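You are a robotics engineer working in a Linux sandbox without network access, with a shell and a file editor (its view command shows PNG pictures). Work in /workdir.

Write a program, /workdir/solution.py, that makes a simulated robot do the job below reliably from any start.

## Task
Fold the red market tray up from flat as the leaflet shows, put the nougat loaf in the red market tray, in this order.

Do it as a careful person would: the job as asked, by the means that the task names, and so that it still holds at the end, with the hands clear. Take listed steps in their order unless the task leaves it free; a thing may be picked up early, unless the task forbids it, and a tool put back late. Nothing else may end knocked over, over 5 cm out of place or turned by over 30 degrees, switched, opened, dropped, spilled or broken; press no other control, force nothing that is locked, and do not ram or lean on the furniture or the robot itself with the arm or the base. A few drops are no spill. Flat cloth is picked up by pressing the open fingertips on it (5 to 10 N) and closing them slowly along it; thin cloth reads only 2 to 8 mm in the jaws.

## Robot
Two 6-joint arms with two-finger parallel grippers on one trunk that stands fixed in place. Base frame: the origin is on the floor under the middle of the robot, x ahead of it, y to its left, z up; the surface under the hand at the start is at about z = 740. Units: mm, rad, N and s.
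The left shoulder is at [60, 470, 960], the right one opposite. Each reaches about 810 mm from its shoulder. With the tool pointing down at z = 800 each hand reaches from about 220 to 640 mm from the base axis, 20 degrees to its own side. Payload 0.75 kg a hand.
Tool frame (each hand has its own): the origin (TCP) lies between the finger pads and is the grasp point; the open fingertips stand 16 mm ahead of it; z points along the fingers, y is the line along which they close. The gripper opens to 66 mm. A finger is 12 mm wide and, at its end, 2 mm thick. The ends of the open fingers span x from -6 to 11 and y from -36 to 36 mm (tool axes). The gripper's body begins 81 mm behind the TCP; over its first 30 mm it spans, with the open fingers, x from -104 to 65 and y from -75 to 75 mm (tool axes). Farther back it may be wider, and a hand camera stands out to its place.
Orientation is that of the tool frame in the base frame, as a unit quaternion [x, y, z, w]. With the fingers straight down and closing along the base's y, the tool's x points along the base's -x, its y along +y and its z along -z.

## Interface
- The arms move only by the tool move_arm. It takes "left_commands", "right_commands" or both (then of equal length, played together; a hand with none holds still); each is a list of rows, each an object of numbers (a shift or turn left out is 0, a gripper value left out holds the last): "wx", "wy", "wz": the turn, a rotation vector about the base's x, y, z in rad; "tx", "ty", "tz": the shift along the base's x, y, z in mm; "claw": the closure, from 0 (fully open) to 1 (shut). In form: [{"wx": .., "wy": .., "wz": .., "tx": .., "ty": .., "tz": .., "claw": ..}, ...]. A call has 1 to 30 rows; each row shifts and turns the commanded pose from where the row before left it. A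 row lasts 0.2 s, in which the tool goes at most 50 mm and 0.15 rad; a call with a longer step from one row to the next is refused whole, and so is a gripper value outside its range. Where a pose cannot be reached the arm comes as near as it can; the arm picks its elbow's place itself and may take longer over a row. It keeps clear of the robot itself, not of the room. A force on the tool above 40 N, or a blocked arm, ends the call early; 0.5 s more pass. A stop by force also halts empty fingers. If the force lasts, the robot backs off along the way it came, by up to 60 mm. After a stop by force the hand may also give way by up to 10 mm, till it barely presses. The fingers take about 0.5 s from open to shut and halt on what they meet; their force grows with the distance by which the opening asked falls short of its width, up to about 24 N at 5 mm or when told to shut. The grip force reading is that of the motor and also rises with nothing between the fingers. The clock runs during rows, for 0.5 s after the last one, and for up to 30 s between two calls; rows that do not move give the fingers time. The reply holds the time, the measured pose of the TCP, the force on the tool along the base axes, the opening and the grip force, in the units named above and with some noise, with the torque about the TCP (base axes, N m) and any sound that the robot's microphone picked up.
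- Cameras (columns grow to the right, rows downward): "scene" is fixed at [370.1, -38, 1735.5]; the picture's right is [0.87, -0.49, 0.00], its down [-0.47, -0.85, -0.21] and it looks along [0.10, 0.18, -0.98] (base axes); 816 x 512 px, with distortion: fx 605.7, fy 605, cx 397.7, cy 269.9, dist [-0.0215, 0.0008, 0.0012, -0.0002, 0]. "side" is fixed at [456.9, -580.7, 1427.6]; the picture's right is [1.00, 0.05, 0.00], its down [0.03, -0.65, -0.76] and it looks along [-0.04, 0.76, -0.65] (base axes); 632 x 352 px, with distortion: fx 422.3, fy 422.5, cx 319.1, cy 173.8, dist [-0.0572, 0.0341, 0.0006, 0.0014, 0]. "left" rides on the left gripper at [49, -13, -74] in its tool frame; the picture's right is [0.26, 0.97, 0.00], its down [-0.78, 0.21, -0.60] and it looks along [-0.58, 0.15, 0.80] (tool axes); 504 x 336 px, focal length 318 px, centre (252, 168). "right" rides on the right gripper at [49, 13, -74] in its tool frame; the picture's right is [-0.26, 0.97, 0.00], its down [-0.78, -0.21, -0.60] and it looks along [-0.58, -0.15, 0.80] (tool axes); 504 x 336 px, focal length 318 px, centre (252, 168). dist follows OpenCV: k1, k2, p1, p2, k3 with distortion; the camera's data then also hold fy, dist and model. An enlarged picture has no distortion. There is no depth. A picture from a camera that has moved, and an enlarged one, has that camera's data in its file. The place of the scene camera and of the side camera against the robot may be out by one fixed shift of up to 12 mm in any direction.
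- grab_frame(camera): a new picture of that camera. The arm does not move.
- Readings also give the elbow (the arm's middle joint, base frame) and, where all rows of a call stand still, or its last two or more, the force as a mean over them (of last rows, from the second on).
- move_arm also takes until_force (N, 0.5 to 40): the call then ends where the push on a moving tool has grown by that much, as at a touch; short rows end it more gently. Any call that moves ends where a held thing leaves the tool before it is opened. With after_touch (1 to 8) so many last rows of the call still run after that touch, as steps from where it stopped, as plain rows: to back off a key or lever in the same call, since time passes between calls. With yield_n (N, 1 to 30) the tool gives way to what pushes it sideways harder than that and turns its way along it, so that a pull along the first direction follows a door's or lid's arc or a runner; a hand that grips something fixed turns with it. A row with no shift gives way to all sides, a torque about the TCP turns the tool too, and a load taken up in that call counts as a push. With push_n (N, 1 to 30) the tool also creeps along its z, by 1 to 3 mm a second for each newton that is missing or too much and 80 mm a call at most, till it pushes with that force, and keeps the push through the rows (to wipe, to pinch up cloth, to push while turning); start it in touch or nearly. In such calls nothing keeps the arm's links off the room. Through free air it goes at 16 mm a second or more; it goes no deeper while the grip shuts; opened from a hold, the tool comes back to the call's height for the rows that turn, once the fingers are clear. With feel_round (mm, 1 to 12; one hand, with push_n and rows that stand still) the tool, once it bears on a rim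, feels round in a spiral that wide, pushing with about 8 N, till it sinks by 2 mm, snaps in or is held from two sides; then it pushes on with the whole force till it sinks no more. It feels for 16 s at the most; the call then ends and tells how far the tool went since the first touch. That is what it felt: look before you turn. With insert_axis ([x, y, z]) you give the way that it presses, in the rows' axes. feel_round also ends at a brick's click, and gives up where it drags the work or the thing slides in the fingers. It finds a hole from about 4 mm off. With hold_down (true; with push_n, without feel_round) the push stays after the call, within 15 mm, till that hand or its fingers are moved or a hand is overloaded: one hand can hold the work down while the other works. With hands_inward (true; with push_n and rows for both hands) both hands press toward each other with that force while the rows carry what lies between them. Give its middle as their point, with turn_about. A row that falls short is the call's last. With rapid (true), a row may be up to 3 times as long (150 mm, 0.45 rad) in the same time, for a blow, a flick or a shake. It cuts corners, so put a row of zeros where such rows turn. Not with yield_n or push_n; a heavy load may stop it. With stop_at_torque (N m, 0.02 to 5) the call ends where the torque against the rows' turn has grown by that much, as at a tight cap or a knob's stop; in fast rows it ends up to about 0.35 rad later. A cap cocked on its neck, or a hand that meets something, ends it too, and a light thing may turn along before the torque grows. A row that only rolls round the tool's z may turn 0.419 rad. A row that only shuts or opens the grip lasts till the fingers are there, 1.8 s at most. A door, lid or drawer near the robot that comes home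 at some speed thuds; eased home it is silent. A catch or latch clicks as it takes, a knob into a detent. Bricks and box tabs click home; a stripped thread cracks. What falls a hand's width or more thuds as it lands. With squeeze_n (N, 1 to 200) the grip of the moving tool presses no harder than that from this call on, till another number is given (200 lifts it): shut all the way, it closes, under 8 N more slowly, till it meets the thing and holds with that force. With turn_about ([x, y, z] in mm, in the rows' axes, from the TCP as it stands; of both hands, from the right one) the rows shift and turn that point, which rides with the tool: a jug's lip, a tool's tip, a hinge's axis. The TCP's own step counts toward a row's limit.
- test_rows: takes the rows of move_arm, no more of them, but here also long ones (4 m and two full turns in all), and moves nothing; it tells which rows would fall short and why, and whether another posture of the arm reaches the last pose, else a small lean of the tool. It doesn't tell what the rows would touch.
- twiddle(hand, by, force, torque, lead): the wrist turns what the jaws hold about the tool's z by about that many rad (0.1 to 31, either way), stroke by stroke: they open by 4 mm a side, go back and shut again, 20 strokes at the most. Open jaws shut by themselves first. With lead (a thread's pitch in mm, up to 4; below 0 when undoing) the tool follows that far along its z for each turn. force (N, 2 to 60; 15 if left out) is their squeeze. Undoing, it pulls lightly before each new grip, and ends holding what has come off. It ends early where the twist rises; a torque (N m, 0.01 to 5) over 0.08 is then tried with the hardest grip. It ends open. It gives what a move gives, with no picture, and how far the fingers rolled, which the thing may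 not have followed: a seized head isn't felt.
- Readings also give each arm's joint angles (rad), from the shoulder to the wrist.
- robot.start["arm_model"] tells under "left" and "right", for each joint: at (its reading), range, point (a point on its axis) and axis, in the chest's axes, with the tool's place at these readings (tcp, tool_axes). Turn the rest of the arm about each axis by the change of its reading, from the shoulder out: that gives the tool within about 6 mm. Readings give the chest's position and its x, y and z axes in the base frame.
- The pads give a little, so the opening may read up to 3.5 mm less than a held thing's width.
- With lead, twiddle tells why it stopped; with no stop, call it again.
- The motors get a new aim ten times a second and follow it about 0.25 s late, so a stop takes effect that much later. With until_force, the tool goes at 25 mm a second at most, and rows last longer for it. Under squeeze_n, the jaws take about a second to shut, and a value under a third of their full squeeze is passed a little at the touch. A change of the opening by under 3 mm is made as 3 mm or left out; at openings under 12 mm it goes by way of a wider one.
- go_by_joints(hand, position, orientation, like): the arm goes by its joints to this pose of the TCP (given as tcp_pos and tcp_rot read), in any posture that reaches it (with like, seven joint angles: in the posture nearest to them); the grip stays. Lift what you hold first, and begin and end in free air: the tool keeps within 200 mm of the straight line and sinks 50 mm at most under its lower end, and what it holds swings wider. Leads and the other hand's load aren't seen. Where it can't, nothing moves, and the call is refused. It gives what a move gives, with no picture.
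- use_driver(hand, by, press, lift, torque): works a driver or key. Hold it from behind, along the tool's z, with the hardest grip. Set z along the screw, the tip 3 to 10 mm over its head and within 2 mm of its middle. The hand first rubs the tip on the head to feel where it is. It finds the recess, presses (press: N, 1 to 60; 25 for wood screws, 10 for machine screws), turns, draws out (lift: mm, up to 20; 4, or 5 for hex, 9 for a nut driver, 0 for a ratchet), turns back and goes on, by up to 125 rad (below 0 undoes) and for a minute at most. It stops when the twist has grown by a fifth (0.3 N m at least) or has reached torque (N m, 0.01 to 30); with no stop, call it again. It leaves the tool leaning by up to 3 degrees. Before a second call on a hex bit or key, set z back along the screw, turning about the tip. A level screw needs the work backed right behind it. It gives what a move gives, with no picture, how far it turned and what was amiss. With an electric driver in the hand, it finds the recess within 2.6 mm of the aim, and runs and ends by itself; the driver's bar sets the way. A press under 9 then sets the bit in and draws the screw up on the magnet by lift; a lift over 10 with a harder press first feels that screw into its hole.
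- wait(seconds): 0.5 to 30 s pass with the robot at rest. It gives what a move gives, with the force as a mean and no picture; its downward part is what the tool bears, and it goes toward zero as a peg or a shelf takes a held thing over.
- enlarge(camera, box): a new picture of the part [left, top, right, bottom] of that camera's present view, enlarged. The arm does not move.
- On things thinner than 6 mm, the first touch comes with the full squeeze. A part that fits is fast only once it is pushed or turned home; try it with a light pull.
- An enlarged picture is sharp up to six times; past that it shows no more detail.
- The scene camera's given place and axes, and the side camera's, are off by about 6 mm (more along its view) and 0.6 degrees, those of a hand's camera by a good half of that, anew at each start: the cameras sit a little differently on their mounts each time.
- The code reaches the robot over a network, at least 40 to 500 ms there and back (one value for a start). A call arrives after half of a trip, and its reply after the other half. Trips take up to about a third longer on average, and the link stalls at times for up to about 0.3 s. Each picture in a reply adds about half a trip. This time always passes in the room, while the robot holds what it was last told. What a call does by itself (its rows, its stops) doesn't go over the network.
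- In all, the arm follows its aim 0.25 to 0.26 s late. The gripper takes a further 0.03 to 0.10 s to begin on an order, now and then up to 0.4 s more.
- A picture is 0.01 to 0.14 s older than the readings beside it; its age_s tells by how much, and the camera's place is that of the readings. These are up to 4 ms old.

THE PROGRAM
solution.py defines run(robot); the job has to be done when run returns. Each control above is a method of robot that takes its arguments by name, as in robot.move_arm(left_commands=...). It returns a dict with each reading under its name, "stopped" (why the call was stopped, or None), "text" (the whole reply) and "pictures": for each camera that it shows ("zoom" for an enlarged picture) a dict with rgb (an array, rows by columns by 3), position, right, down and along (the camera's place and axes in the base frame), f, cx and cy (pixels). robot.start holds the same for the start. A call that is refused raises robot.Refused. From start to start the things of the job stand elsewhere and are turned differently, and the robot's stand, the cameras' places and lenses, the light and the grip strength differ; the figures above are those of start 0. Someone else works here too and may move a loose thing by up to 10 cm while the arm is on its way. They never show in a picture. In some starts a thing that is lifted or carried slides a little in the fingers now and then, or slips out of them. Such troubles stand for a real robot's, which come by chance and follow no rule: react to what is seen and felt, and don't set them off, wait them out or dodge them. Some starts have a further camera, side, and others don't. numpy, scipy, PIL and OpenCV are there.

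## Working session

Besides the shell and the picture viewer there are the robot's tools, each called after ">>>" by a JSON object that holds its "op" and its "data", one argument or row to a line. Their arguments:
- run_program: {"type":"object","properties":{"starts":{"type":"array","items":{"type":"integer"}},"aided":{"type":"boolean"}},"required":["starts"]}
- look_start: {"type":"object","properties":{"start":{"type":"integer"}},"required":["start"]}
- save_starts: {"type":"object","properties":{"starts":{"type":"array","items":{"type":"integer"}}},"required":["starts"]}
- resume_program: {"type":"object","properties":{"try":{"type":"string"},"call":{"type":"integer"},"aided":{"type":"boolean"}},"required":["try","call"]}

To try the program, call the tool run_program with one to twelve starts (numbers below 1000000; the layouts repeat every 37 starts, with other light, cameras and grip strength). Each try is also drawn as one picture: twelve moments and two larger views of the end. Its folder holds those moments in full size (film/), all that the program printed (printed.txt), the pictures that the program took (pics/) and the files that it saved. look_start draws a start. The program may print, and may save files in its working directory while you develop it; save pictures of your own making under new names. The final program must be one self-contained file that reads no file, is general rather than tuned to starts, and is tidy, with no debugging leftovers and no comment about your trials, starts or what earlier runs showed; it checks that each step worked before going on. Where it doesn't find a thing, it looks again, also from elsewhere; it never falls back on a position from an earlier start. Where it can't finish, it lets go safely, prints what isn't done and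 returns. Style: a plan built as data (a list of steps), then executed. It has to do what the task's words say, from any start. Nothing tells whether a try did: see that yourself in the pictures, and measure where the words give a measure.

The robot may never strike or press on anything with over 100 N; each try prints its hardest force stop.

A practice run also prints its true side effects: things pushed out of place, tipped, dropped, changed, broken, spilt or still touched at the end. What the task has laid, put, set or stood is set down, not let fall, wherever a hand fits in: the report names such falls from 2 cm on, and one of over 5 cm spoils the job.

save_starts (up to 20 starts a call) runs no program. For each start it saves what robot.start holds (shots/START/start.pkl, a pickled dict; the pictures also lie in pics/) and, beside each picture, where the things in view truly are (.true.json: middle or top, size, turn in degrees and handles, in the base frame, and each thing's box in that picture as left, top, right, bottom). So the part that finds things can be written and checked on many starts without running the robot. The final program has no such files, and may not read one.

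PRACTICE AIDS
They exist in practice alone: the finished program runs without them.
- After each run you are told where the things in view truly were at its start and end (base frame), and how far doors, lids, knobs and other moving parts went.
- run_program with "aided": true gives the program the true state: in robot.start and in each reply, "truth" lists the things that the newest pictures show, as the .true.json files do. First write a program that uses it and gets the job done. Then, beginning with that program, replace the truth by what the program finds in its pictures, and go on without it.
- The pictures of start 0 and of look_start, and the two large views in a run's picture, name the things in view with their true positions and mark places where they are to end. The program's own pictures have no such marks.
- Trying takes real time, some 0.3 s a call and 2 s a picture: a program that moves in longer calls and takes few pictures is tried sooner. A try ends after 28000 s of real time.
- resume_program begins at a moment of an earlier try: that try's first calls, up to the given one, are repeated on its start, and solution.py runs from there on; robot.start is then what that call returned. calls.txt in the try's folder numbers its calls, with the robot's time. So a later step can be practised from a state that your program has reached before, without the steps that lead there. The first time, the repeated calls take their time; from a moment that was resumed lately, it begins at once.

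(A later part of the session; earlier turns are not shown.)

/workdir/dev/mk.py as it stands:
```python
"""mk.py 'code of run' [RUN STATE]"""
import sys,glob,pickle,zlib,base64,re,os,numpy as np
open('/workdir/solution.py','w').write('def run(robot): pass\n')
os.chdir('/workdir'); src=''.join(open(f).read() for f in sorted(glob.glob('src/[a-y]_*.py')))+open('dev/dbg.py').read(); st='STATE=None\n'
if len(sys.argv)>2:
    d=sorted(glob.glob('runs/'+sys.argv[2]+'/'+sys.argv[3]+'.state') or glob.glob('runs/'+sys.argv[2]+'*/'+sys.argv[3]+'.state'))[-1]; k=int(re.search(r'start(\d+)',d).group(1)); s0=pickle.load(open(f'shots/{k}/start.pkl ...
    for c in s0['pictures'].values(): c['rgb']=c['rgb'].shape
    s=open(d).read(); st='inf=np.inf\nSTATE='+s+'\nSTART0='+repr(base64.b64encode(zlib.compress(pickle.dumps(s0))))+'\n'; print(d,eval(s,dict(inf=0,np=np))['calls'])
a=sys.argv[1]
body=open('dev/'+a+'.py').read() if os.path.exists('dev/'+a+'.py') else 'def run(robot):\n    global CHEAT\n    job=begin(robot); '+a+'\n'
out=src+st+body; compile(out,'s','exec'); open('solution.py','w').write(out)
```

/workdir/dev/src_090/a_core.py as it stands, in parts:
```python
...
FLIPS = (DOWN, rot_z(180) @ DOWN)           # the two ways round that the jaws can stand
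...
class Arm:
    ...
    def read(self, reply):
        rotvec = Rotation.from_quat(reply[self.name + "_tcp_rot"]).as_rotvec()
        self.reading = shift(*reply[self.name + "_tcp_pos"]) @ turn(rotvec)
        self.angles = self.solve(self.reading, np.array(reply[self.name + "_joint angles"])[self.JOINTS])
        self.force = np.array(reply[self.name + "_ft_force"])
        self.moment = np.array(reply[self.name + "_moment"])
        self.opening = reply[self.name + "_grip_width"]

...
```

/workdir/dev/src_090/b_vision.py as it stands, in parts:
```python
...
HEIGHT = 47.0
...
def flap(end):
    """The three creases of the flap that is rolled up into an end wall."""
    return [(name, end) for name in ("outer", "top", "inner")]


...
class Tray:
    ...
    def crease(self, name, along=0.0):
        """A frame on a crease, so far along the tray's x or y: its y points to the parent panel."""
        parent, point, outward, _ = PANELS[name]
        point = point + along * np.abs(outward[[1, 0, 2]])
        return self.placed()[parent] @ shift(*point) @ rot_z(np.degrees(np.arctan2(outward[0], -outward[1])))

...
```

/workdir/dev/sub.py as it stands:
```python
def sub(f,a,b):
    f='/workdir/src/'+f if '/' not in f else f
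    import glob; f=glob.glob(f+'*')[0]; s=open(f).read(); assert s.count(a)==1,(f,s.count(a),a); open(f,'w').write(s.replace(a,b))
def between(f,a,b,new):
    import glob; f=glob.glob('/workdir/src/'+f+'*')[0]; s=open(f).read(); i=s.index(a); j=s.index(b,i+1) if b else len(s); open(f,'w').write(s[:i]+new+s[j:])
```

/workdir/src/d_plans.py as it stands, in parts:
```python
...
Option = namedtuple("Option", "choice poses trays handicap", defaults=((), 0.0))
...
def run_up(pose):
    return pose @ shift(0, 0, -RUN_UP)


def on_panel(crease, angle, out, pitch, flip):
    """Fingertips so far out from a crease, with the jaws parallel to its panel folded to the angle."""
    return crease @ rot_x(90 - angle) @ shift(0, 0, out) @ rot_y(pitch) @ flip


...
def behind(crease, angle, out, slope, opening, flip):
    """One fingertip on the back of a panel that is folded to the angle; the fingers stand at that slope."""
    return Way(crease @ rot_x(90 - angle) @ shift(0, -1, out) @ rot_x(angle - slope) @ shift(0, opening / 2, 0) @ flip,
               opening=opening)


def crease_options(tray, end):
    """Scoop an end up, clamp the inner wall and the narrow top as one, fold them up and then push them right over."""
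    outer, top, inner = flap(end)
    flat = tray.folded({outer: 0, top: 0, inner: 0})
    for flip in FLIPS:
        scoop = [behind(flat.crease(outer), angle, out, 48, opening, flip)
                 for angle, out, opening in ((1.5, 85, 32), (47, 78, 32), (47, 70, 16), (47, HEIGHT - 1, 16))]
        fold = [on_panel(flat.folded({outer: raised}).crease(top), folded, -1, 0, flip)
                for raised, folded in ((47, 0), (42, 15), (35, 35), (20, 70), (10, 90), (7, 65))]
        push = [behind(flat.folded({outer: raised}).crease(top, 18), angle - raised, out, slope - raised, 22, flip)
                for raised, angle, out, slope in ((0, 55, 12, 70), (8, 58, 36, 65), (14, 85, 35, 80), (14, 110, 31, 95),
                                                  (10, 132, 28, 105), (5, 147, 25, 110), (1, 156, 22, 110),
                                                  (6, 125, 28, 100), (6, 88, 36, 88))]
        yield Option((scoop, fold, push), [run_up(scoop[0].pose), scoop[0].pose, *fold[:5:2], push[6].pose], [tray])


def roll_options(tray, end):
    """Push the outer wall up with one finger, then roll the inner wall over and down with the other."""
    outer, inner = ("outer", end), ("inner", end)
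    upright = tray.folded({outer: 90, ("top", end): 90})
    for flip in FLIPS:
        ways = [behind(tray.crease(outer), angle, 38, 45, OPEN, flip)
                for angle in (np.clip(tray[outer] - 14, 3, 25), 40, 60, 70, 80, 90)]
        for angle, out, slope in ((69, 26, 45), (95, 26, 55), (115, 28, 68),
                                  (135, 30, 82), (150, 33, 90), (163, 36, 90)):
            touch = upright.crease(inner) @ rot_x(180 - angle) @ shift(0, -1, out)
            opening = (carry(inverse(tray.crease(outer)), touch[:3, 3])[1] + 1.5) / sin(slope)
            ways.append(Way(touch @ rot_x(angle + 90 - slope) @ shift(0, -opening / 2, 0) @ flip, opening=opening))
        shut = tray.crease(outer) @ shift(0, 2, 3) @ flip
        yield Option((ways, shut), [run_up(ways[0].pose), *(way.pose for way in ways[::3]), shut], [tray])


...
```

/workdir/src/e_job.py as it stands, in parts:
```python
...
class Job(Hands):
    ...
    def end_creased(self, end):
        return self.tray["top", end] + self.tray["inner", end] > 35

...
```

>>> {"op": "resume_program", "data": {
  "try": "081_start1210",
  "call": 254,
  "aided": true
}}

```text
start 1210: the program ran to its end; ended at 878 s after 28 calls; force stops 0; side effects: market tray front is still touched; picture: runs/100_start1210/film.png
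truly, at the start (base frame, mm): red market tray middle [432.0, 226.0, 741.0], turned -97.0 degrees; nougat loaf middle [450.0, -135.0, 757.0], turned -28.0 degrees; red market tray inside top [436.0, 225.0, 742.0], turned -97.0 degrees; red market tray right inner wall middle [410.0, 61.0, 741.0], turned to -0.0 degrees (shut 90.0, open 0.0); red market tray right wall top middle [414.0, 86.0, 741.0], turned to -0.0 degrees (shut 90.0, open 0.0); red market tray left front ear middle [373.0, 345.0, 741.0], turned to -0.0 degrees (shut 90.0, open 0.0); red market tray front wall middle [357.0, 235.0, 741.0], turned to -0.0 degrees (shut 90.0, open 0.0); red market tray right front ear middle [344.0, 125.0, 741.0], turned to 0.0 degrees (shut 90.0, open 0.0); red market tray right outer wall middle [417.0, 112.0, 741.0], turned to 0.0 degrees (shut 90.0, open 0.0); red market tray left outer wall middle [447.0, 339.0, 741.0], turned to 0.0 degrees (shut 90.0, open 0.0); red market tray left wall top middle [450.0, 365.0, 741.0], turned to -0.0 degrees (shut 90.0, open 0.0); red market tray left inner wall middle [453.0, 390.0, 741.0], turned to -0.0 degrees (shut 90.0, open 0.0); red market tray right back ear middle [491.0, 106.0, 741.0], turned to 0.0 degrees (shut 90.0, open 0.0); red market tray left back ear middle [520.0, 326.0, 741.0], turned to 0.0 degrees (shut 90.0, open 0.0); red market tray back wall middle [507.0, 216.0, 741.0], turned to -0.0 degrees (shut 90.0, open 0.0)
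truly, at the end (base frame, mm): red market tray middle [407.0, 83.0, 741.0], turned -90.0 degrees; nougat loaf middle [541.0, -274.0, 757.0], turned -1.0 degrees; red market tray inside top [411.0, 83.0, 742.0], turned -90.0 degrees; red market tray right front ear middle [374.0, -8.0, 765.0], turned to 82.3 degrees (shut 90.0, open 0.0); red market tray front wall middle [352.0, 83.0, 764.0], turned to 84.0 degrees (shut 90.0, open 0.0); red market tray left inner wall middle [408.0, 216.0, 779.0], turned to 1.5 degrees (shut 90.0, open 0.0); red market tray left front ear middle [375.0, 174.0, 765.0], turned to 84.3 degrees (shut 90.0, open 0.0); red market tray left wall top middle [408.0, 219.0, 754.0], turned to 82.2 degrees (shut 90.0, open 0.0); red market tray right outer wall middle [406.0, -32.0, 741.0], turned to 0.8 degrees (shut 90.0, open 0.0); red market tray left outer wall middle [408.0, 197.0, 746.0], turned to 13.1 degrees (shut 90.0, open 0.0); red market tray left back ear middle [443.0, 173.0, 768.0], turned to 84.5 degrees (shut 90.0, open 0.0); red market tray right back ear middle [441.0, -8.0, 768.0], turned to 84.5 degrees (shut 90.0, open 0.0); red market tray right wall top middle [406.0, -57.0, 742.0], turned to 0.6 degrees (shut 90.0, open 0.0); red market tray back wall middle [464.0, 82.0, 764.0], turned to 76.8 degrees (shut 90.0, open 0.0); red market tray right inner wall middle [406.0, -83.0, 742.0], turned to -0.0 degrees (shut 90.0, open 0.0)
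truly, parts that move: red market tray right inner wall turns from 90 (shut) to 0 (open) degrees: -0 at the start, -0 to -0 on the way, -0 at the end; red market tray right wall top turns from 90 (shut) to 0 (open) degrees: -0 at the start, -0 to 0.7 on the way, 0.6 at the end; red market tray left front ear turns from 90 (shut) to 0 (open) degrees: -0 at the start, -0 to 138.4 on the way, 84.3 at the end; red market tray front wall turns from 90 (shut) to 0 (open) degrees: -0 at the start, -0 to 85.3 on the way, 84 at the end; red market tray right front ear turns from 90 (shut) to 0 (open) degrees: 0 at the start, 0 to 82.4 on the way, 82.3 at the end; red market tray right outer wall turns from 90 (shut) to 0 (open) degrees: 0 at the start, 0 to 0.8 on the way, 0.8 at the end; red market tray left outer wall turns from 90 (shut) to 0 (open) degrees: 0 at the start, 0 to 44.4 on the way, 13.1 at the end; red market tray left wall top turns from 90 (shut) to 0 (open) degrees: -0 at the start, -0 to 141.4 on the way, 82.2 at the end
```

```bash
cd /workdir; dev/C; python3 dev/mk.py t_crease 072_start4 s5
```

```text
100_start1210 crease
140 100_1210 + 44/2 6/64 15/38 15/38 27/45 30/64 23/112/7 14/128/7 0/140/7 13/82
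 276 crease_end l e[1,2,-1] F[3,5,2] w22.4 | o+=27 t+=45
 277 crease_end l e[2,-1,-1] F[5,4,2] w22.6 | o+=30 t+=64 i+=4
 278 crease_end l e[4,-4,-1] F[6,4,2] w19.9 | e++=98 o+=23 t+=112 i+=7
 279 crease_end l e[6,-4,2] F[7,5,4] w20.9 | e++=122 e+-=86 o+=14 t+=128
 280 crease_end l e[6,-3,0] F[3,2,3] w20.5 | e++=137 e+-=85 o+=-0 t+=140
 282 crease_end l e[1,-1,-1] F[-1,0,-4] w20.2 | e++=84 o+=13 t+=82 i+=2
LOOK
runs/072_start4/s5.state 249
```

>>> {"op": "resume_program", "data": {
  "try": "072_start4",
  "call": 249,
  "aided": true
}}

```text
start 4: the program ran to its end; ended at 874 s after 29 calls; force stops 0; side effects: market tray front is still touched; picture: runs/101_start4/film.png
truly, at the start (base frame, mm): red market tray middle [522.0, 216.0, 741.0], turned -167.0 degrees; nougat loaf middle [416.0, -117.0, 757.0], turned -87.0 degrees; red market tray inside top [523.0, 212.0, 742.0], turned -167.0 degrees; red market tray right front ear middle [398.0, 264.0, 741.0], turned to 0.0 degrees (shut 90.0, open 0.0); red market tray front wall middle [506.0, 290.0, 741.0], turned to -0.0 degrees (shut 90.0, open 0.0); red market tray right outer wall middle [411.0, 191.0, 741.0], turned to 0.0 degrees (shut 90.0, open 0.0); red market tray right wall top middle [386.0, 185.0, 741.0], turned to -0.0 degrees (shut 90.0, open 0.0); red market tray right inner wall middle [361.0, 180.0, 741.0], turned to -0.0 degrees (shut 90.0, open 0.0); red market tray right back ear middle [431.0, 120.0, 741.0], turned to 0.0 degrees (shut 90.0, open 0.0); red market tray left front ear middle [614.0, 313.0, 741.0], turned to -0.0 degrees (shut 90.0, open 0.0); red market tray back wall middle [539.0, 142.0, 741.0], turned to -0.0 degrees (shut 90.0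, open 0.0); red market tray left outer wall middle [634.0, 241.0, 741.0], turned to 0.0 degrees (shut 90.0, open 0.0); red market tray left wall top middle [659.0, 247.0, 741.0], turned to -0.0 degrees (shut 90.0, open 0.0); red market tray left inner wall middle [684.0, 252.0, 741.0], turned to -0.0 degrees (shut 90.0, open 0.0); red market tray left back ear middle [647.0, 168.0, 741.0], turned to 0.0 degrees (shut 90.0, open 0.0)
truly, at the end (base frame, mm): red market tray middle [401.0, 89.0, 741.0], turned -89.0 degrees; nougat loaf middle [543.0, -265.0, 757.0], turned -1.0 degrees; red market tray inside top [405.0, 89.0, 742.0], turned -89.0 degrees; red market tray right front ear middle [370.0, -2.0, 765.0], turned to 84.7 degrees (shut 90.0, open 0.0); red market tray front wall middle [346.0, 88.0, 764.0], turned to 83.5 degrees (shut 90.0, open 0.0); red market tray left inner wall middle [399.0, 221.0, 782.0], turned to 1.5 degrees (shut 90.0, open 0.0); red market tray left wall top middle [399.0, 224.0, 757.0], turned to 78.8 degrees (shut 90.0, open 0.0); red market tray left front ear middle [367.0, 179.0, 765.0], turned to 84.1 degrees (shut 90.0, open 0.0); red market tray right outer wall middle [403.0, -26.0, 741.0], turned to 0.9 degrees (shut 90.0, open 0.0); red market tray left outer wall middle [399.0, 202.0, 748.0], turned to 16.7 degrees (shut 90.0, open 0.0); red market tray left back ear middle [435.0, 180.0, 768.0], turned to 85.1 degrees (shut 90.0, open 0.0); red market tray right back ear middle [438.0, -1.0, 768.0], turned to 84.8 degrees (shut 90.0, open 0.0); red market tray right wall top middle [403.0, -51.0, 742.0], turned to 0.4 degrees (shut 90.0, open 0.0); red market tray back wall middle [459.0, 90.0, 764.0], turned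 to 75.8 degrees (shut 90.0, open 0.0); red market tray right inner wall middle [404.0, -77.0, 742.0], turned to -0.0 degrees (shut 90.0, open 0.0)
truly, parts that move: red market tray right front ear turns from 90 (shut) to 0 (open) degrees: 0 at the start, 0 to 84.8 on the way, 84.7 at the end; red market tray front wall turns from 90 (shut) to 0 (open) degrees: -0 at the start, -0 to 85 on the way, 83.5 at the end; red market tray right outer wall turns from 90 (shut) to 0 (open) degrees: 0 at the start, 0 to 0.9 on the way, 0.9 at the end; red market tray right wall top turns from 90 (shut) to 0 (open) degrees: -0 at the start, -0 to 0.5 on the way, 0.4 at the end; red market tray right inner wall turns from 90 (shut) to 0 (open) degrees: -0 at the start, -0 to -0 on the way, -0 at the end; red market tray right back ear turns from 90 (shut) to 0 (open) degrees: 0 at the start, 0 to 84.9 on the way, 84.8 at the end; red market tray left front ear turns from 90 (shut) to 0 (open) degrees: -0 at the start, -0 to 130.6 on the way, 84.1 at the end; red market tray back wall turns from 90 (shut) to 0 (open) degrees: -0 at the start, -0 to 76.2 on the way, 75.8 at the end
```

```bash
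cd /workdir; dev/C
```

```text
101_start4 crease
135 101_4 + 44/2 8/62 15/40 15/40 26/45 30/58 27/89 16/123 5/135 17/79
 272 crease_end l e[1,1,0] F[2,5,1] w22.4 | o+=26 t+=45
 273 crease_end l e[3,-1,2] F[4,4,1] w22.4 | o+=30 t+=58 i+=4
 274 crease_end l e[5,-3,3] F[3,3,4] w22.7 | e++=90 o+=27 t+=89 i+=6
 275 crease_end l e[7,-4,3] F[8,5,4] w20.5 | e++=118 o+=16 t+=123
 276 crease_end l e[5,-5,3] F[1,0,4] w20.5 | e++=128 o+=5 t+=135
 278 crease_end l e[1,-1,1] F[0,1,-4] w20.5 | e++=84 o+=17 t+=79 i+=2
LOOK
```

```bash
cd /workdir && python3 - <<'E'
exec(open('dev/sub.py').read())
sub('e_','self.tray["inner", end] > 35','self.tray["inner", end] > 60')
between('d_','def crease_options','def roll_options','''def crease_options(tray, end):
    """Scoop an end up, clamp the inner wall and the narrow top as one, fold them up and then push them right over.

    The outer wall rises under the push; that goes off the middle, where a finger would wedge between the ears."""
    outer, top, inner = flap(end)
    flat = tray.folded({outer: 0, top: 0, inner: 0})
    for flip in FLIPS:
        scoop = [behind(flat.crease(outer), angle, out, 48, opening, flip)
                 for angle, out, opening in ((1.5, 85, 32), (47, 78, 32), (47, 70, 16), (47, HEIGHT - 1, 16))]
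        fold = [on_panel(flat.folded({outer: raised}).crease(top), folded, -1, 0, flip)
                for raised, folded in ((47, 0), (42, 15), (35, 35), (20, 70), (10, 90), (7, 65))]
        push = [behind(flat.folded({outer: raised}).crease(top, 18), angle - raised, out, slope - raised, 22, flip)
                for raised, angle, out, slope in (
                    (0, 55, 12, 70), (8, 58, 36, 65), (14, 85, 35, 80), (14, 110, 31, 95), (10, 132, 28, 105),
                    (5, 147, 25, 110), (1, 156, 22, 110), (6, 125, 28, 100), (6, 88, 36, 88))]
        yield Option((scoop, fold, push), [run_up(scoop[0].pose), scoop[0].pose, *fold[:5:2], push[6].pose], [tray])


''')
E
awk 'length>120' src/*.py; python3 dev/mk.py 'play(job)'; python3 -c "
print([1628+37*i+l for i,l in enumerate([4,8,15,14,18,23,29,6,25,3,28,7])], 1628%37)"
```

```text
[1632, 1673, 1717, 1753, 1794, 1836, 1879, 1893, 1949, 1964, 2026, 2042] 0
```

>>> {"op": "run_program", "data": {
  "starts": [1632,1673,1717,1753,1794,1836,1879,1893,1949,1964,1656,1635],
  "aided": true
}}

```text
start 1632: the program ran to its end; ended at 1212 s after 438 calls; force stops 0; side effects: none; picture: runs/102_start1632/film.png
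truly, at the start (base frame, mm): red market tray middle [522.0, 216.0, 741.0], turned -167.0 degrees; nougat loaf middle [416.0, -117.0, 757.0], turned -87.0 degrees; red market tray inside top [523.0, 212.0, 742.0], turned -167.0 degrees; red market tray right front ear middle [398.0, 264.0, 741.0], turned to 0.0 degrees (shut 90.0, open 0.0); red market tray front wall middle [506.0, 290.0, 741.0], turned to -0.0 degrees (shut 90.0, open 0.0); red market tray right outer wall middle [411.0, 191.0, 741.0], turned to 0.0 degrees (shut 90.0, open 0.0); red market tray right wall top middle [385.0, 185.0, 741.0], turned to -0.0 degrees (shut 90.0, open 0.0); red market tray right inner wall middle [361.0, 180.0, 741.0], turned to -0.0 degrees (shut 90.0, open 0.0); red market tray right back ear middle [431.0, 120.0, 741.0], turned to 0.0 degrees (shut 90.0, open 0.0); red market tray left front ear middle [614.0, 313.0, 741.0], turned to -0.0 degrees (shut 90.0, open 0.0); red market tray back wall middle [539.0, 143.0, 741.0], turned to -0.0 degrees (shut 90.0, open 0.0); red market tray left outer wall middle [634.0, 242.0, 741.0], turned to 0.0 degrees (shut 90.0, open 0.0); red market tray left wall top middle [659.0, 247.0, 741.0], turned to -0.0 degrees (shut 90.0, open 0.0); red market tray left back ear middle [647.0, 169.0, 741.0], turned to 0.0 degrees (shut 90.0, open 0.0); red market tray left inner wall middle [684.0, 253.0, 741.0], turned to -0.0 degrees (shut 90.0, open 0.0)
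truly, at the end (base frame, mm): red market tray middle [402.0, -18.0, 741.0], turned -91.0 degrees; nougat loaf middle [399.0, -22.0, 759.0], turned -90.0 degrees; red market tray inside top [406.0, -18.0, 742.0], turned -91.0 degrees; red market tray right wall top middle [400.0, -107.0, 788.0], turned to 91.4 degrees (shut 90.0, open 0.0); red market tray right front ear middle [371.0, -106.0, 763.0], turned to 89.5 degrees (shut 90.0, open 0.0); red market tray right outer wall middle [400.0, -109.0, 765.0], turned to 89.4 degrees (shut 90.0, open 0.0); red market tray right inner wall middle [400.0, -104.0, 765.0], turned to 88.7 degrees (shut 90.0, open 0.0); red market tray right back ear middle [430.0, -107.0, 763.0], turned to 89.4 degrees (shut 90.0, open 0.0); red market tray left wall top middle [404.0, 71.0, 788.0], turned to 87.8 degrees (shut 90.0, open 0.0); red market tray left front ear middle [374.0, 71.0, 763.0], turned to 89.4 degrees (shut 90.0, open 0.0); red market tray left outer wall middle [404.0, 73.0, 765.0], turned to 89.4 degrees (shut 90.0, open 0.0); red market tray left inner wall middle [404.0, 68.0, 765.0], turned to 91.4 degrees (shut 90.0, open 0.0); red market tray left back ear middle [434.0, 70.0, 763.0], turned to 89.4 degrees (shut 90.0, open 0.0)
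truly, parts that move: red market tray right front ear turns from 90 (shut) to 0 (open) degrees: 0 at the start, -1.1 to 143.3 on the way, 89.5 at the end; red market tray front wall turns from 90 (shut) to 0 (open) degrees: -0 at the start, -0.1 to 130.5 on the way, 90.6 at the end; red market tray right outer wall turns from 90 (shut) to 0 (open) degrees: 0 at the start, -13.4 to 90.6 on the way, 89.4 at the end; red market tray right wall top turns from 90 (shut) to 0 (open) degrees: -0 at the start, -2.6 to 137.3 on the way, 91.4 at the end; red market tray right inner wall turns from 90 (shut) to 0 (open) degrees: -0 at the start, -1.4 to 107.2 on the way, 88.7 at the end; red market tray right back ear turns from 90 (shut) to 0 (open) degrees: 0 at the start, 0 to 144.7 on the way, 89.4 at the end; red market tray left front ear turns from 90 (shut) to 0 (open) degrees: -0 at the start, -0 to 142.8 on the way, 89.4 at the end; red market tray back wall turns from 90 (shut) to 0 (open) degrees: -0 at the start, -0.2 to 130.7 on the way, 89.2 at the end
put the loaf in the tray: missed the loaf
finished @403,-17/90 w+=91 e++=90 e-+=90 w-=89 e+-=90 e--=90 o+=85 t+=66 i+=95 o-=92 t-=84 i-=94

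start 1673: the program ran to its end; ended at 1153 s after 425 calls; force stops 0; side effects: none; picture: runs/102_start1673/film.png
truly, at the start (base frame, mm): red market tray middle [533.0, 230.0, 741.0], turned -124.0 degrees; nougat loaf middle [417.0, -96.0, 757.0], turned -137.0 degrees; red market tray inside top [536.0, 227.0, 742.0], turned -124.0 degrees; red market tray right front ear middle [410.0, 178.0, 741.0], turned to 0.0 degrees (shut 90.0, open 0.0); red market tray front wall middle [470.0, 271.0, 741.0], turned to -0.0 degrees (shut 90.0, open 0.0); red market tray right outer wall middle [470.0, 134.0, 741.0], turned to 0.0 degrees (shut 90.0, open 0.0); red market tray right wall top middle [455.0, 113.0, 741.0], turned to -0.0 degrees (shut 90.0, open 0.0); red market tray right inner wall middle [441.0, 91.0, 741.0], turned to -0.0 degrees (shut 90.0, open 0.0); red market tray left front ear middle [532.0, 363.0, 741.0], turned to -0.0 degrees (shut 90.0, open 0.0); red market tray right back ear middle [533.0, 96.0, 741.0], turned to 0.0 degrees (shut 90.0, open 0.0); red market tray left outer wall middle [596.0, 325.0, 741.0], turned to 0.0 degrees (shut 90.0, open 0.0); red market tray back wall middle [596.0, 188.0, 741.0], turned to -0.0 degrees (shut 90.0, open 0.0); red market tray left wall top middle [610.0, 346.0, 741.0], turned to -0.0 degrees (shut 90.0, open 0.0); red market tray left inner wall middle [624.0, 368.0, 741.0], turned to -0.0 degrees (shut 90.0, open 0.0); red market tray left back ear middle [656.0, 281.0, 741.0], turned to 0.0 degrees (shut 90.0, open 0.0)
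truly, at the end (base frame, mm): red market tray middle [400.0, -15.0, 741.0], turned -91.0 degrees; nougat loaf middle [398.0, -15.0, 759.0], turned 90.0 degrees; red market tray inside top [404.0, -15.0, 742.0], turned -91.0 degrees; red market tray right wall top middle [399.0, -104.0, 788.0], turned to 89.5 degrees (shut 90.0, open 0.0); red market tray right front ear middle [369.0, -104.0, 763.0], turned to 89.5 degrees (shut 90.0, open 0.0); red market tray right outer wall middle [399.0, -106.0, 765.0], turned to 89.4 degrees (shut 90.0, open 0.0); red market tray right inner wall middle [399.0, -102.0, 765.0], turned to 90.5 degrees (shut 90.0, open 0.0); red market tray right back ear middle [429.0, -104.0, 763.0], turned to 89.4 degrees (shut 90.0, open 0.0); red market tray left wall top middle [401.0, 73.0, 788.0], turned to 88.6 degrees (shut 90.0, open 0.0); red market tray left front ear middle [371.0, 73.0, 763.0], turned to 89.5 degrees (shut 90.0, open 0.0); red market tray left outer wall middle [401.0, 76.0, 765.0], turned to 89.4 degrees (shut 90.0, open 0.0); red market tray left inner wall middle [401.0, 70.0, 765.0], turned to 90.5 degrees (shut 90.0, open 0.0); red market tray left back ear middle [431.0, 73.0, 763.0], turned to 89.4 degrees (shut 90.0, open 0.0)
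truly, parts that move: red market tray right front ear turns from 90 (shut) to 0 (open) degrees: 0 at the start, -0.8 to 143.5 on the way, 89.5 at the end; red market tray front wall turns from 90 (shut) to 0 (open) degrees: -0 at the start, -0.1 to 129.6 on the way, 90.7 at the end; red market tray right outer wall turns from 90 (shut) to 0 (open) degrees: 0 at the start, -12.6 to 90.5 on the way, 89.4 at the end; red market tray right wall top turns from 90 (shut) to 0 (open) degrees: -0 at the start, -2.4 to 133.7 on the way, 89.5 at the end; red market tray right inner wall turns from 90 (shut) to 0 (open) degrees: -0 at the start, -1.3 to 99.9 on the way, 90.5 at the end; red market tray left front ear turns from 90 (shut) to 0 (open) degrees: -0 at the start, -0 to 142.4 on the way, 89.5 at the end; red market tray right back ear turns from 90 (shut) to 0 (open) degrees: 0 at the start, -0.4 to 145.2 on the way, 89.4 at the end; red market tray left outer wall turns from 90 (shut) to 0 (open) degrees: 0 at the start, -4.6 to 90.6 on the way, 89.4 at the end
finished @407,-20/90 w+=92 e++=89 e-+=90 w-=89 e+-=90 e--=91 o+=84 t+=65 i+=95 o-=93 t-=83 i-=94

start 1717: the program ran to its end; ended at 1395 s after 512 calls; force stops 0; side effects: none; picture: runs/102_start1717/film.png
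truly, at the start (base frame, mm): red market tray middle [357.0, 121.0, 741.0], turned -90.0 degrees; nougat loaf middle [488.0, -121.0, 757.0], turned -82.0 degrees; red market tray inside top [361.0, 121.0, 742.0], turned -90.0 degrees; red market tray left wall top middle [358.0, 262.0, 741.0], turned to -0.0 degrees (shut 90.0, open 0.0); red market tray left inner wall middle [358.0, 287.0, 741.0], turned to -0.0 degrees (shut 90.0, open 0.0); red market tray left outer wall middle [358.0, 236.0, 741.0], turned to 0.0 degrees (shut 90.0, open 0.0); red market tray left back ear middle [432.0, 232.0, 741.0], turned to 0.0 degrees (shut 90.0, open 0.0); red market tray left front ear middle [284.0, 233.0, 741.0], turned to -0.0 degrees (shut 90.0, open 0.0); red market tray back wall middle [433.0, 121.0, 741.0], turned to -0.0 degrees (shut 90.0, open 0.0); red market tray front wall middle [281.0, 122.0, 741.0], turned to -0.0 degrees (shut 90.0, open 0.0); red market tray right inner wall middle [356.0, -44.0, 741.0], turned to -0.0 degrees (shut 90.0, open 0.0); red market tray right front ear middle [282.0, 11.0, 741.0], turned to 0.0 degrees (shut 90.0, open 0.0); red market tray right wall top middle [356.0, -19.0, 741.0], turned to -0.0 degrees (shut 90.0, open 0.0); red market tray right outer wall middle [356.0, 7.0, 741.0], turned to 0.0 degrees (shut 90.0, open 0.0); red market tray right back ear middle [430.0, 10.0, 741.0], turned to 0.0 degrees (shut 90.0, open 0.0)
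truly, at the end (base frame, mm): red market tray middle [394.0, -26.0, 741.0], turned -95.0 degrees; nougat loaf middle [393.0, -21.0, 759.0], turned 86.0 degrees; red market tray inside top [398.0, -26.0, 742.0], turned -95.0 degrees; red market tray right wall top middle [386.0, -114.0, 788.0], turned to 91.7 degrees (shut 90.0, open 0.0); red market tray right outer wall middle [385.0, -116.0, 765.0], turned to 89.4 degrees (shut 90.0, open 0.0); red market tray right front ear middle [356.0, -111.0, 763.0], turned to 89.4 degrees (shut 90.0, open 0.0); red market tray right inner wall middle [386.0, -112.0, 765.0], turned to 88.3 degrees (shut 90.0, open 0.0); red market tray right back ear middle [416.0, -117.0, 763.0], turned to 89.4 degrees (shut 90.0, open 0.0); red market tray left wall top middle [401.0, 63.0, 788.0], turned to 87.6 degrees (shut 90.0, open 0.0); red market tray left front ear middle [372.0, 65.0, 763.0], turned to 89.4 degrees (shut 90.0, open 0.0); red market tray left outer wall middle [402.0, 65.0, 765.0], turned to 89.4 degrees (shut 90.0, open 0.0); red market tray left inner wall middle [401.0, 60.0, 765.0], turned to 91.5 degrees (shut 90.0, open 0.0); red market tray left back ear middle [431.0, 60.0, 763.0], turned to 89.4 degrees (shut 90.0, open 0.0)
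truly, parts that move: red market tray left wall top turns from 90 (shut) to 0 (open) degrees: -0 at the start, -0 to 136.8 on the way, 87.6 at the end; red market tray left inner wall turns from 90 (shut) to 0 (open) degrees: -0 at the start, -0 to 118.4 on the way, 91.5 at the end; red market tray left outer wall turns from 90 (shut) to 0 (open) degrees: 0 at the start, -5.3 to 90.6 on the way, 89.4 at the end; red market tray left back ear turns from 90 (shut) to 0 (open) degrees: 0 at the start, 0 to 145.6 on the way, 89.4 at the end; red market tray left front ear turns from 90 (shut) to 0 (open) degrees: -0 at the start, -0 to 143.3 on the way, 89.4 at the end; red market tray back wall turns from 90 (shut) to 0 (open) degrees: -0 at the start, -0 to 131.1 on the way, 89.2 at the end; red market tray front wall turns from 90 (shut) to 0 (open) degrees: -0 at the start, -0.1 to 130.3 on the way, 90 at the end; red market tray right inner wall turns from 90 (shut) to 0 (open) degrees: -0 at the start, -0.9 to 103.2 on the way, 88.3 at the end
put the loaf in the tray: missed the loaf
finished @389,-19/86 w+=90 e++=88 e-+=90 w-=91 e+-=88 e--=90 o+=94 t+=61 i+=95 o-=87 t-=74 i-=94

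start 1753: the program ran to its end; ended at 1165 s after 445 calls; force stops 0; side effects: none; picture: runs/102_start1753/film.png
truly, at the start (base frame, mm): red market tray middle [383.0, 44.0, 741.0], turned 89.0 degrees; nougat loaf middle [412.0, -231.0, 757.0], turned 118.0 degrees; red market tray inside top [379.0, 44.0, 742.0], turned 89.0 degrees; red market tray back wall middle [307.0, 46.0, 741.0], turned to -0.0 degrees (shut 90.0, open 0.0); red market tray right back ear middle [312.0, 157.0, 741.0], turned to 0.0 degrees (shut 90.0, open 0.0); red market tray left inner wall middle [379.0, -121.0, 741.0], turned to -0.0 degrees (shut 90.0, open 0.0); red market tray left wall top middle [379.0, -96.0, 741.0], turned to -0.0 degrees (shut 90.0, open 0.0); red market tray left back ear middle [306.0, -64.0, 741.0], turned to 0.0 degrees (shut 90.0, open 0.0); red market tray left outer wall middle [380.0, -70.0, 741.0], turned to 0.0 degrees (shut 90.0, open 0.0); red market tray right outer wall middle [386.0, 159.0, 741.0], turned to 0.0 degrees (shut 90.0, open 0.0); red market tray right wall top middle [386.0, 185.0, 741.0], turned to -0.0 degrees (shut 90.0, open 0.0); red market tray right inner wall middle [387.0, 210.0, 741.0], turned to -0.0 degrees (shut 90.0, open 0.0); red market tray left front ear middle [454.0, -68.0, 741.0], turned to -0.0 degrees (shut 90.0, open 0.0); red market tray front wall middle [458.0, 43.0, 741.0], turned to -0.0 degrees (shut 90.0, open 0.0); red market tray right front ear middle [459.0, 153.0, 741.0], turned to 0.0 degrees (shut 90.0, open 0.0)
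truly, at the end (base frame, mm): red market tray middle [400.0, -14.0, 741.0], turned 90.0 degrees; nougat loaf middle [399.0, -12.0, 759.0], turned -89.0 degrees; red market tray inside top [396.0, -14.0, 742.0], turned 90.0 degrees; red market tray left wall top middle [400.0, -102.0, 788.0], turned to 93.2 degrees (shut 90.0, open 0.0); red market tray left back ear middle [371.0, -102.0, 763.0], turned to 89.5 degrees (shut 90.0, open 0.0); red market tray left outer wall middle [400.0, -105.0, 765.0], turned to 89.4 degrees (shut 90.0, open 0.0); red market tray left inner wall middle [400.0, -100.0, 765.0], turned to 86.8 degrees (shut 90.0, open 0.0); red market tray left front ear middle [430.0, -102.0, 763.0], turned to 89.4 degrees (shut 90.0, open 0.0); red market tray right wall top middle [400.0, 75.0, 788.0], turned to 88.5 degrees (shut 90.0, open 0.0); red market tray right back ear middle [371.0, 75.0, 763.0], turned to 89.4 degrees (shut 90.0, open 0.0); red market tray right outer wall middle [400.0, 77.0, 765.0], turned to 89.4 degrees (shut 90.0, open 0.0); red market tray right inner wall middle [400.0, 72.0, 765.0], turned to 90.7 degrees (shut 90.0, open 0.0); red market tray right front ear middle [430.0, 75.0, 763.0], turned to 89.4 degrees (shut 90.0, open 0.0)
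truly, parts that move: red market tray back wall turns from 90 (shut) to 0 (open) degrees: -0 at the start, -0.3 to 130.3 on the way, 90.7 at the end; red market tray right back ear turns from 90 (shut) to 0 (open) degrees: 0 at the start, 0 to 143.2 on the way, 89.4 at the end; red market tray left inner wall turns from 90 (shut) to 0 (open) degrees: -0 at the start, -0.8 to 101.8 on the way, 86.8 at the end; red market tray left wall top turns from 90 (shut) to 0 (open) degrees: -0 at the start, -1.8 to 128.8 on the way, 93.2 at the end; red market tray left back ear turns from 90 (shut) to 0 (open) degrees: 0 at the start, -1.8 to 142.3 on the way, 89.5 at the end; red market tray left outer wall turns from 90 (shut) to 0 (open) degrees: 0 at the start, -11.3 to 90.5 on the way, 89.4 at the end; red market tray right outer wall turns from 90 (shut) to 0 (open) degrees: 0 at the start, -6.8 to 90.6 on the way, 89.4 at the end; red market tray right wall top turns from 90 (shut) to 0 (open) degrees: -0 at the start, -2 to 134.4 on the way, 88.5 at the end
finished @398,-15/91 w+=93 e++=90 e-+=90 w-=89 e+-=90 e--=90 o+=88 t+=65 i+=95 o-=91 t-=84 i-=94

start 1794: the program ran to its end; ended at 1273 s after 478 calls; force stops 0; side effects: none; picture: runs/102_start1794/film.png
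truly, at the start (base frame, mm): red market tray middle [473.0, 57.0, 741.0], turned -62.0 degrees; nougat loaf middle [422.0, -140.0, 757.0], turned -167.0 degrees; red market tray inside top [476.0, 59.0, 742.0], turned -62.0 degrees; red market tray left front ear middle [355.0, 119.0, 741.0], turned to -0.0 degrees (shut 90.0, open 0.0); red market tray left inner wall middle [395.0, 203.0, 741.0], turned to -0.0 degrees (shut 90.0, open 0.0); red market tray left wall top middle [406.0, 180.0, 741.0], turned to -0.0 degrees (shut 90.0, open 0.0); red market tray right front ear middle [460.0, -76.0, 741.0], turned to 0.0 degrees (shut 90.0, open 0.0); red market tray left outer wall middle [419.0, 158.0, 741.0], turned to 0.0 degrees (shut 90.0, open 0.0); red market tray front wall middle [406.0, 21.0, 741.0], turned to -0.0 degrees (shut 90.0, open 0.0); red market tray left back ear middle [486.0, 189.0, 741.0], turned to 0.0 degrees (shut 90.0, open 0.0); red market tray right outer wall middle [527.0, -44.0, 741.0], turned to 0.0 degrees (shut 90.0, open 0.0); red market tray right wall top middle [539.0, -67.0, 741.0], turned to -0.0 degrees (shut 90.0, open 0.0); red market tray right inner wall middle [551.0, -89.0, 741.0], turned to -0.0 degrees (shut 90.0, open 0.0); red market tray back wall middle [539.0, 93.0, 741.0], turned to -0.0 degrees (shut 90.0, open 0.0); red market tray right back ear middle [590.0, -6.0, 741.0], turned to 0.0 degrees (shut 90.0, open 0.0)
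truly, at the end (base frame, mm): red market tray middle [396.0, -12.0, 741.0], turned -90.0 degrees; nougat loaf middle [396.0, -18.0, 759.0], turned -90.0 degrees; red market tray inside top [400.0, -12.0, 742.0], turned -90.0 degrees; red market tray right wall top middle [396.0, -101.0, 788.0], turned to 89.1 degrees (shut 90.0, open 0.0); red market tray right front ear middle [367.0, -101.0, 762.0], turned to 89.5 degrees (shut 90.0, open 0.0); red market tray right outer wall middle [396.0, -103.0, 765.0], turned to 89.4 degrees (shut 90.0, open 0.0); red market tray right inner wall middle [396.0, -99.0, 765.0], turned to 91.0 degrees (shut 90.0, open 0.0); red market tray right back ear middle [426.0, -101.0, 763.0], turned to 89.4 degrees (shut 90.0, open 0.0); red market tray left wall top middle [396.0, 76.0, 788.0], turned to 87.7 degrees (shut 90.0, open 0.0); red market tray left front ear middle [367.0, 76.0, 762.0], turned to 89.5 degrees (shut 90.0, open 0.0); red market tray left outer wall middle [396.0, 79.0, 765.0], turned to 89.4 degrees (shut 90.0, open 0.0); red market tray left inner wall middle [396.0, 74.0, 765.0], turned to 91.5 degrees (shut 90.0, open 0.0); red market tray left back ear middle [426.0, 76.0, 763.0], turned to 89.4 degrees (shut 90.0, open 0.0)
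truly, parts that move: red market tray left front ear turns from 90 (shut) to 0 (open) degrees: -0 at the start, -0 to 146.5 on the way, 89.5 at the end; red market tray left inner wall turns from 90 (shut) to 0 (open) degrees: -0 at the start, -0 to 119.3 on the way, 91.5 at the end; red market tray left wall top turns from 90 (shut) to 0 (open) degrees: -0 at the start, -0 to 135.3 on the way, 87.7 at the end; red market tray right front ear turns from 90 (shut) to 0 (open) degrees: 0 at the start, -1.3 to 143.6 on the way, 89.5 at the end; red market tray left outer wall turns from 90 (shut) to 0 (open) degrees: 0 at the start, -3.1 to 90.7 on the way, 89.4 at the end; red market tray front wall turns from 90 (shut) to 0 (open) degrees: -0 at the start, -0.1 to 130.6 on the way, 90.9 at the end; red market tray left back ear turns from 90 (shut) to 0 (open) degrees: 0 at the start, 0 to 145.4 on the way, 89.4 at the end; red market tray right outer wall turns from 90 (shut) to 0 (open) degrees: 0 at the start, -12.9 to 90.5 on the way, 89.4 at the end
finished @399,-15/91 w+=92 e++=86 e-+=91 w-=89 e+-=90 e--=91 o+=85 t+=65 i+=95 o-=92 t-=80 i-=94

start 1836: the program ran to its end; ended at 1217 s after 449 calls; force stops 0; side effects: none; picture: runs/102_start1836/film.png
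truly, at the start (base frame, mm): red market tray middle [411.0, 106.0, 741.0], turned 61.0 degrees; nougat loaf middle [424.0, -120.0, 757.0], turned -1.0 degrees; red market tray inside top [408.0, 108.0, 742.0], turned 61.0 degrees; red market tray right back ear middle [401.0, 238.0, 741.0], turned to 0.0 degrees (shut 90.0, open 0.0); red market tray back wall middle [345.0, 143.0, 741.0], turned to -0.0 degrees (shut 90.0, open 0.0); red market tray left inner wall middle [330.0, -39.0, 741.0], turned to -0.0 degrees (shut 90.0, open 0.0); red market tray left wall top middle [342.0, -17.0, 741.0], turned to -0.0 degrees (shut 90.0, open 0.0); red market tray right outer wall middle [467.0, 205.0, 741.0], turned to 0.0 degrees (shut 90.0, open 0.0); red market tray left outer wall middle [355.0, 6.0, 741.0], turned to 0.0 degrees (shut 90.0, open 0.0); red market tray right wall top middle [480.0, 228.0, 741.0], turned to -0.0 degrees (shut 90.0, open 0.0); red market tray left front ear middle [421.0, -27.0, 741.0], turned to -0.0 degrees (shut 90.0, open 0.0); red market tray right inner wall middle [492.0, 250.0, 741.0], turned to -0.0 degrees (shut 90.0, open 0.0); red market tray left back ear middle [292.0, 45.0, 741.0], turned to 0.0 degrees (shut 90.0, open 0.0); red market tray right front ear middle [530.0, 166.0, 741.0], turned to 0.0 degrees (shut 90.0, open 0.0); red market tray front wall middle [477.0, 69.0, 741.0], turned to -0.0 degrees (shut 90.0, open 0.0); leaflet middle [702.0, 156.0, 873.0], turned -93.0 degrees
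truly, at the end (base frame, mm): red market tray middle [395.0, -16.0, 741.0], turned 90.0 degrees; nougat loaf middle [394.0, -12.0, 759.0], turned -90.0 degrees; red market tray inside top [391.0, -16.0, 742.0], turned 90.0 degrees; red market tray left wall top middle [395.0, -105.0, 788.0], turned to 95.2 degrees (shut 90.0, open 0.0); red market tray left back ear middle [365.0, -105.0, 763.0], turned to 89.5 degrees (shut 90.0, open 0.0); red market tray left outer wall middle [395.0, -107.0, 765.0], turned to 89.5 degrees (shut 90.0, open 0.0); red market tray left inner wall middle [395.0, -103.0, 764.0], turned to 84.8 degrees (shut 90.0, open 0.0); red market tray left front ear middle [425.0, -105.0, 763.0], turned to 89.4 degrees (shut 90.0, open 0.0); red market tray right wall top middle [395.0, 72.0, 788.0], turned to 88.6 degrees (shut 90.0, open 0.0); red market tray right back ear middle [366.0, 72.0, 763.0], turned to 89.5 degrees (shut 90.0, open 0.0); red market tray right outer wall middle [395.0, 75.0, 765.0], turned to 89.4 degrees (shut 90.0, open 0.0); red market tray right inner wall middle [395.0, 70.0, 765.0], turned to 90.7 degrees (shut 90.0, open 0.0); red market tray right front ear middle [425.0, 72.0, 763.0], turned to 89.4 degrees (shut 90.0, open 0.0)
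truly, parts that move: red market tray right back ear turns from 90 (shut) to 0 (open) degrees: 0 at the start, 0 to 144.8 on the way, 89.5 at the end; red market tray back wall turns from 90 (shut) to 0 (open) degrees: -0 at the start, -0.1 to 130.4 on the way, 90.7 at the end; red market tray left inner wall turns from 90 (shut) to 0 (open) degrees: -0 at the start, -0.7 to 103.5 on the way, 84.8 at the end; red market tray left wall top turns from 90 (shut) to 0 (open) degrees: -0 at the start, -1.7 to 137.8 on the way, 95.2 at the end; red market tray right outer wall turns from 90 (shut) to 0 (open) degrees: 0 at the start, -5.2 to 90.6 on the way, 89.4 at the end; red market tray left outer wall turns from 90 (shut) to 0 (open) degrees: 0 at the start, -11.2 to 90.5 on the way, 89.5 at the end; red market tray right wall top turns from 90 (shut) to 0 (open) degrees: -0 at the start, -0 to 139 on the way, 88.6 at the end; red market tray left front ear turns from 90 (shut) to 0 (open) degrees: -0 at the start, -1.2 to 145.7 on the way, 89.4 at the end
finished @395,-14/90 w+=93 e++=88 e-+=90 w-=90 e+-=88 e--=90 o+=91 t+=62 i+=95 o-=86 t-=70 i-=94

start 1879: the program ran to its end; ended at 1150 s after 435 calls; force stops 0; side effects: none; picture: runs/102_start1879/film.png
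truly, at the start (base frame, mm): red market tray middle [362.0, 38.0, 741.0], turned 42.0 degrees; nougat loaf middle [421.0, -206.0, 757.0], turned 105.0 degrees; red market tray inside top [359.0, 41.0, 742.0], turned 42.0 degrees; red market tray back wall middle [312.0, 94.0, 741.0], turned to -0.0 degrees (shut 90.0, open 0.0); red market tray left front ear middle [328.0, -91.0, 741.0], turned to -0.0 degrees (shut 90.0, open 0.0); red market tray left back ear middle [230.0, 20.0, 741.0], turned to 0.0 degrees (shut 90.0, open 0.0); red market tray right back ear middle [395.0, 167.0, 741.0], turned to 0.0 degrees (shut 90.0, open 0.0); red market tray left outer wall middle [276.0, -38.0, 741.0], turned to 0.0 degrees (shut 90.0, open 0.0); red market tray left inner wall middle [238.0, -72.0, 741.0], turned to -0.0 degrees (shut 90.0, open 0.0); red market tray left wall top middle [257.0, -55.0, 741.0], turned to -0.0 degrees (shut 90.0, open 0.0); red market tray front wall middle [412.0, -18.0, 741.0], turned to -0.0 degrees (shut 90.0, open 0.0); red market tray right outer wall middle [447.0, 114.0, 741.0], turned to 0.0 degrees (shut 90.0, open 0.0); red market tray right wall top middle [467.0, 131.0, 741.0], turned to -0.0 degrees (shut 90.0, open 0.0); red market tray right inner wall middle [485.0, 148.0, 741.0], turned to -0.0 degrees (shut 90.0, open 0.0); red market tray right front ear middle [494.0, 56.0, 741.0], turned to 0.0 degrees (shut 90.0, open 0.0)
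truly, at the end (base frame, mm): red market tray middle [397.0, -27.0, 741.0], turned 88.0 degrees; nougat loaf middle [398.0, -26.0, 759.0], turned -92.0 degrees; red market tray inside top [393.0, -27.0, 742.0], turned 88.0 degrees; red market tray left wall top middle [394.0, -116.0, 788.0], turned to 89.1 degrees (shut 90.0, open 0.0); red market tray left back ear middle [365.0, -115.0, 763.0], turned to 89.4 degrees (shut 90.0, open 0.0); red market tray left outer wall middle [394.0, -118.0, 765.0], turned to 89.4 degrees (shut 90.0, open 0.0); red market tray left inner wall middle [394.0, -113.0, 765.0], turned to 90.9 degrees (shut 90.0, open 0.0); red market tray left front ear middle [424.0, -117.0, 763.0], turned to 89.4 degrees (shut 90.0, open 0.0); red market tray right wall top middle [401.0, 62.0, 788.0], turned to 87.9 degrees (shut 90.0, open 0.0); red market tray right back ear middle [371.0, 63.0, 763.0], turned to 89.4 degrees (shut 90.0, open 0.0); red market tray right outer wall middle [401.0, 64.0, 765.0], turned to 89.4 degrees (shut 90.0, open 0.0); red market tray right inner wall middle [401.0, 59.0, 765.0], turned to 91.4 degrees (shut 90.0, open 0.0); red market tray right front ear middle [431.0, 60.0, 763.0], turned to 89.4 degrees (shut 90.0, open 0.0)
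truly, parts that move: red market tray back wall turns from 90 (shut) to 0 (open) degrees: -0 at the start, -0 to 129.9 on the way, 90.2 at the end; red market tray left front ear turns from 90 (shut) to 0 (open) degrees: -0 at the start, -1.3 to 146.5 on the way, 89.4 at the end; red market tray left back ear turns from 90 (shut) to 0 (open) degrees: 0 at the start, -1.4 to 141.8 on the way, 89.4 at the end; red market tray right back ear turns from 90 (shut) to 0 (open) degrees: 0 at the start, 0 to 145.8 on the way, 89.4 at the end; red market tray left outer wall turns from 90 (shut) to 0 (open) degrees: 0 at the start, -12.1 to 90.6 on the way, 89.4 at the end; red market tray left inner wall turns from 90 (shut) to 0 (open) degrees: -0 at the start, -1.2 to 106.3 on the way, 90.9 at the end; red market tray left wall top turns from 90 (shut) to 0 (open) degrees: -0 at the start, -2.3 to 131.1 on the way, 89.1 at the end; red market tray front wall turns from 90 (shut) to 0 (open) degrees: -0 at the start, -0.1 to 131.8 on the way, 89.2 at the end
finished @405,-21/89 w+=92 e++=90 e-+=90 w-=89 e+-=90 e--=90 o+=87 t+=65 i+=95 o-=89 t-=75 i-=94

start 1893: the program ran to its end; ended at 1280 s after 468 calls; force stops 0; side effects: none; picture: runs/102_start1893/film.png
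truly, at the start (base frame, mm): red market tray middle [328.0, 19.0, 741.0], turned -53.0 degrees; nougat loaf middle [451.0, -222.0, 757.0], turned -77.0 degrees; red market tray inside top [331.0, 21.0, 742.0], turned -53.0 degrees; red market tray back wall middle [388.0, 64.0, 741.0], turned to -0.0 degrees (shut 90.0, open 0.0); red market tray left back ear middle [320.0, 152.0, 741.0], turned to 0.0 degrees (shut 90.0, open 0.0); red market tray left outer wall middle [259.0, 110.0, 741.0], turned to 0.0 degrees (shut 90.0, open 0.0); red market tray left wall top middle [243.0, 130.0, 741.0], turned to -0.0 degrees (shut 90.0, open 0.0); red market tray front wall middle [268.0, -27.0, 741.0], turned to -0.0 degrees (shut 90.0, open 0.0); red market tray left inner wall middle [228.0, 151.0, 741.0], turned to -0.0 degrees (shut 90.0, open 0.0); red market tray left front ear middle [202.0, 62.0, 741.0], turned to -0.0 degrees (shut 90.0, open 0.0); red market tray right back ear middle [454.0, -25.0, 741.0], turned to 0.0 degrees (shut 90.0, open 0.0); red market tray right outer wall middle [397.0, -72.0, 741.0], turned to 0.0 degrees (shut 90.0, open 0.0); red market tray right wall top middle [413.0, -93.0, 741.0], turned to -0.0 degrees (shut 90.0, open 0.0); red market tray right front ear middle [336.0, -114.0, 741.0], turned to 0.0 degrees (shut 90.0, open 0.0); red market tray right inner wall middle [428.0, -113.0, 741.0], turned to -0.0 degrees (shut 90.0, open 0.0); leaflet middle [667.0, 81.0, 873.0], turned -73.0 degrees
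truly, at the end (base frame, mm): red market tray middle [394.0, -47.0, 741.0], turned -90.0 degrees; nougat loaf middle [390.0, -51.0, 759.0], turned -88.0 degrees; red market tray inside top [398.0, -47.0, 742.0], turned -90.0 degrees; red market tray right wall top middle [395.0, -136.0, 788.0], turned to 93.6 degrees (shut 90.0, open 0.0); red market tray right front ear middle [365.0, -136.0, 763.0], turned to 89.5 degrees (shut 90.0, open 0.0); red market tray right outer wall middle [395.0, -138.0, 765.0], turned to 89.4 degrees (shut 90.0, open 0.0); red market tray right inner wall middle [395.0, -134.0, 765.0], turned to 86.4 degrees (shut 90.0, open 0.0); red market tray right back ear middle [425.0, -136.0, 763.0], turned to 89.4 degrees (shut 90.0, open 0.0); red market tray front wall middle [342.0, -48.0, 764.0], turned to 90.5 degrees (shut 90.0, open 0.0); red market tray left wall top middle [394.0, 42.0, 788.0], turned to 87.7 degrees (shut 90.0, open 0.0); red market tray left front ear middle [364.0, 41.0, 763.0], turned to 89.4 degrees (shut 90.0, open 0.0); red market tray left outer wall middle [394.0, 44.0, 765.0], turned to 89.4 degrees (shut 90.0, open 0.0)
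truly, parts that move: red market tray back wall turns from 90 (shut) to 0 (open) degrees: -0 at the start, -0.1 to 131.5 on the way, 89.2 at the end; red market tray left back ear turns from 90 (shut) to 0 (open) degrees: 0 at the start, 0 to 144.9 on the way, 89.4 at the end; red market tray left outer wall turns from 90 (shut) to 0 (open) degrees: 0 at the start, -6.8 to 90.6 on the way, 89.4 at the end; red market tray left wall top turns from 90 (shut) to 0 (open) degrees: -0 at the start, -0 to 132.4 on the way, 87.7 at the end; red market tray front wall turns from 90 (shut) to 0 (open) degrees: -0 at the start, -0.2 to 130 on the way, 90.5 at the end; red market tray left inner wall turns from 90 (shut) to 0 (open) degrees: -0 at the start, -0 to 118.4 on the way, 91.5 at the end; red market tray left front ear turns from 90 (shut) to 0 (open) degrees: -0 at the start, -0 to 145.6 on the way, 89.4 at the end; red market tray right back ear turns from 90 (shut) to 0 (open) degrees: 0 at the start, -1 to 145.8 on the way, 89.4 at the end
finished @393,-53/91 w+=92 e++=88 e-+=90 w-=89 e+-=90 e--=90 o+=88 t+=66 i+=95 o-=90 t-=84 i-=94

start 1949: the program ran to its end; ended at 1199 s after 469 calls; force stops 0; side effects: none; picture: runs/102_start1949/film.png
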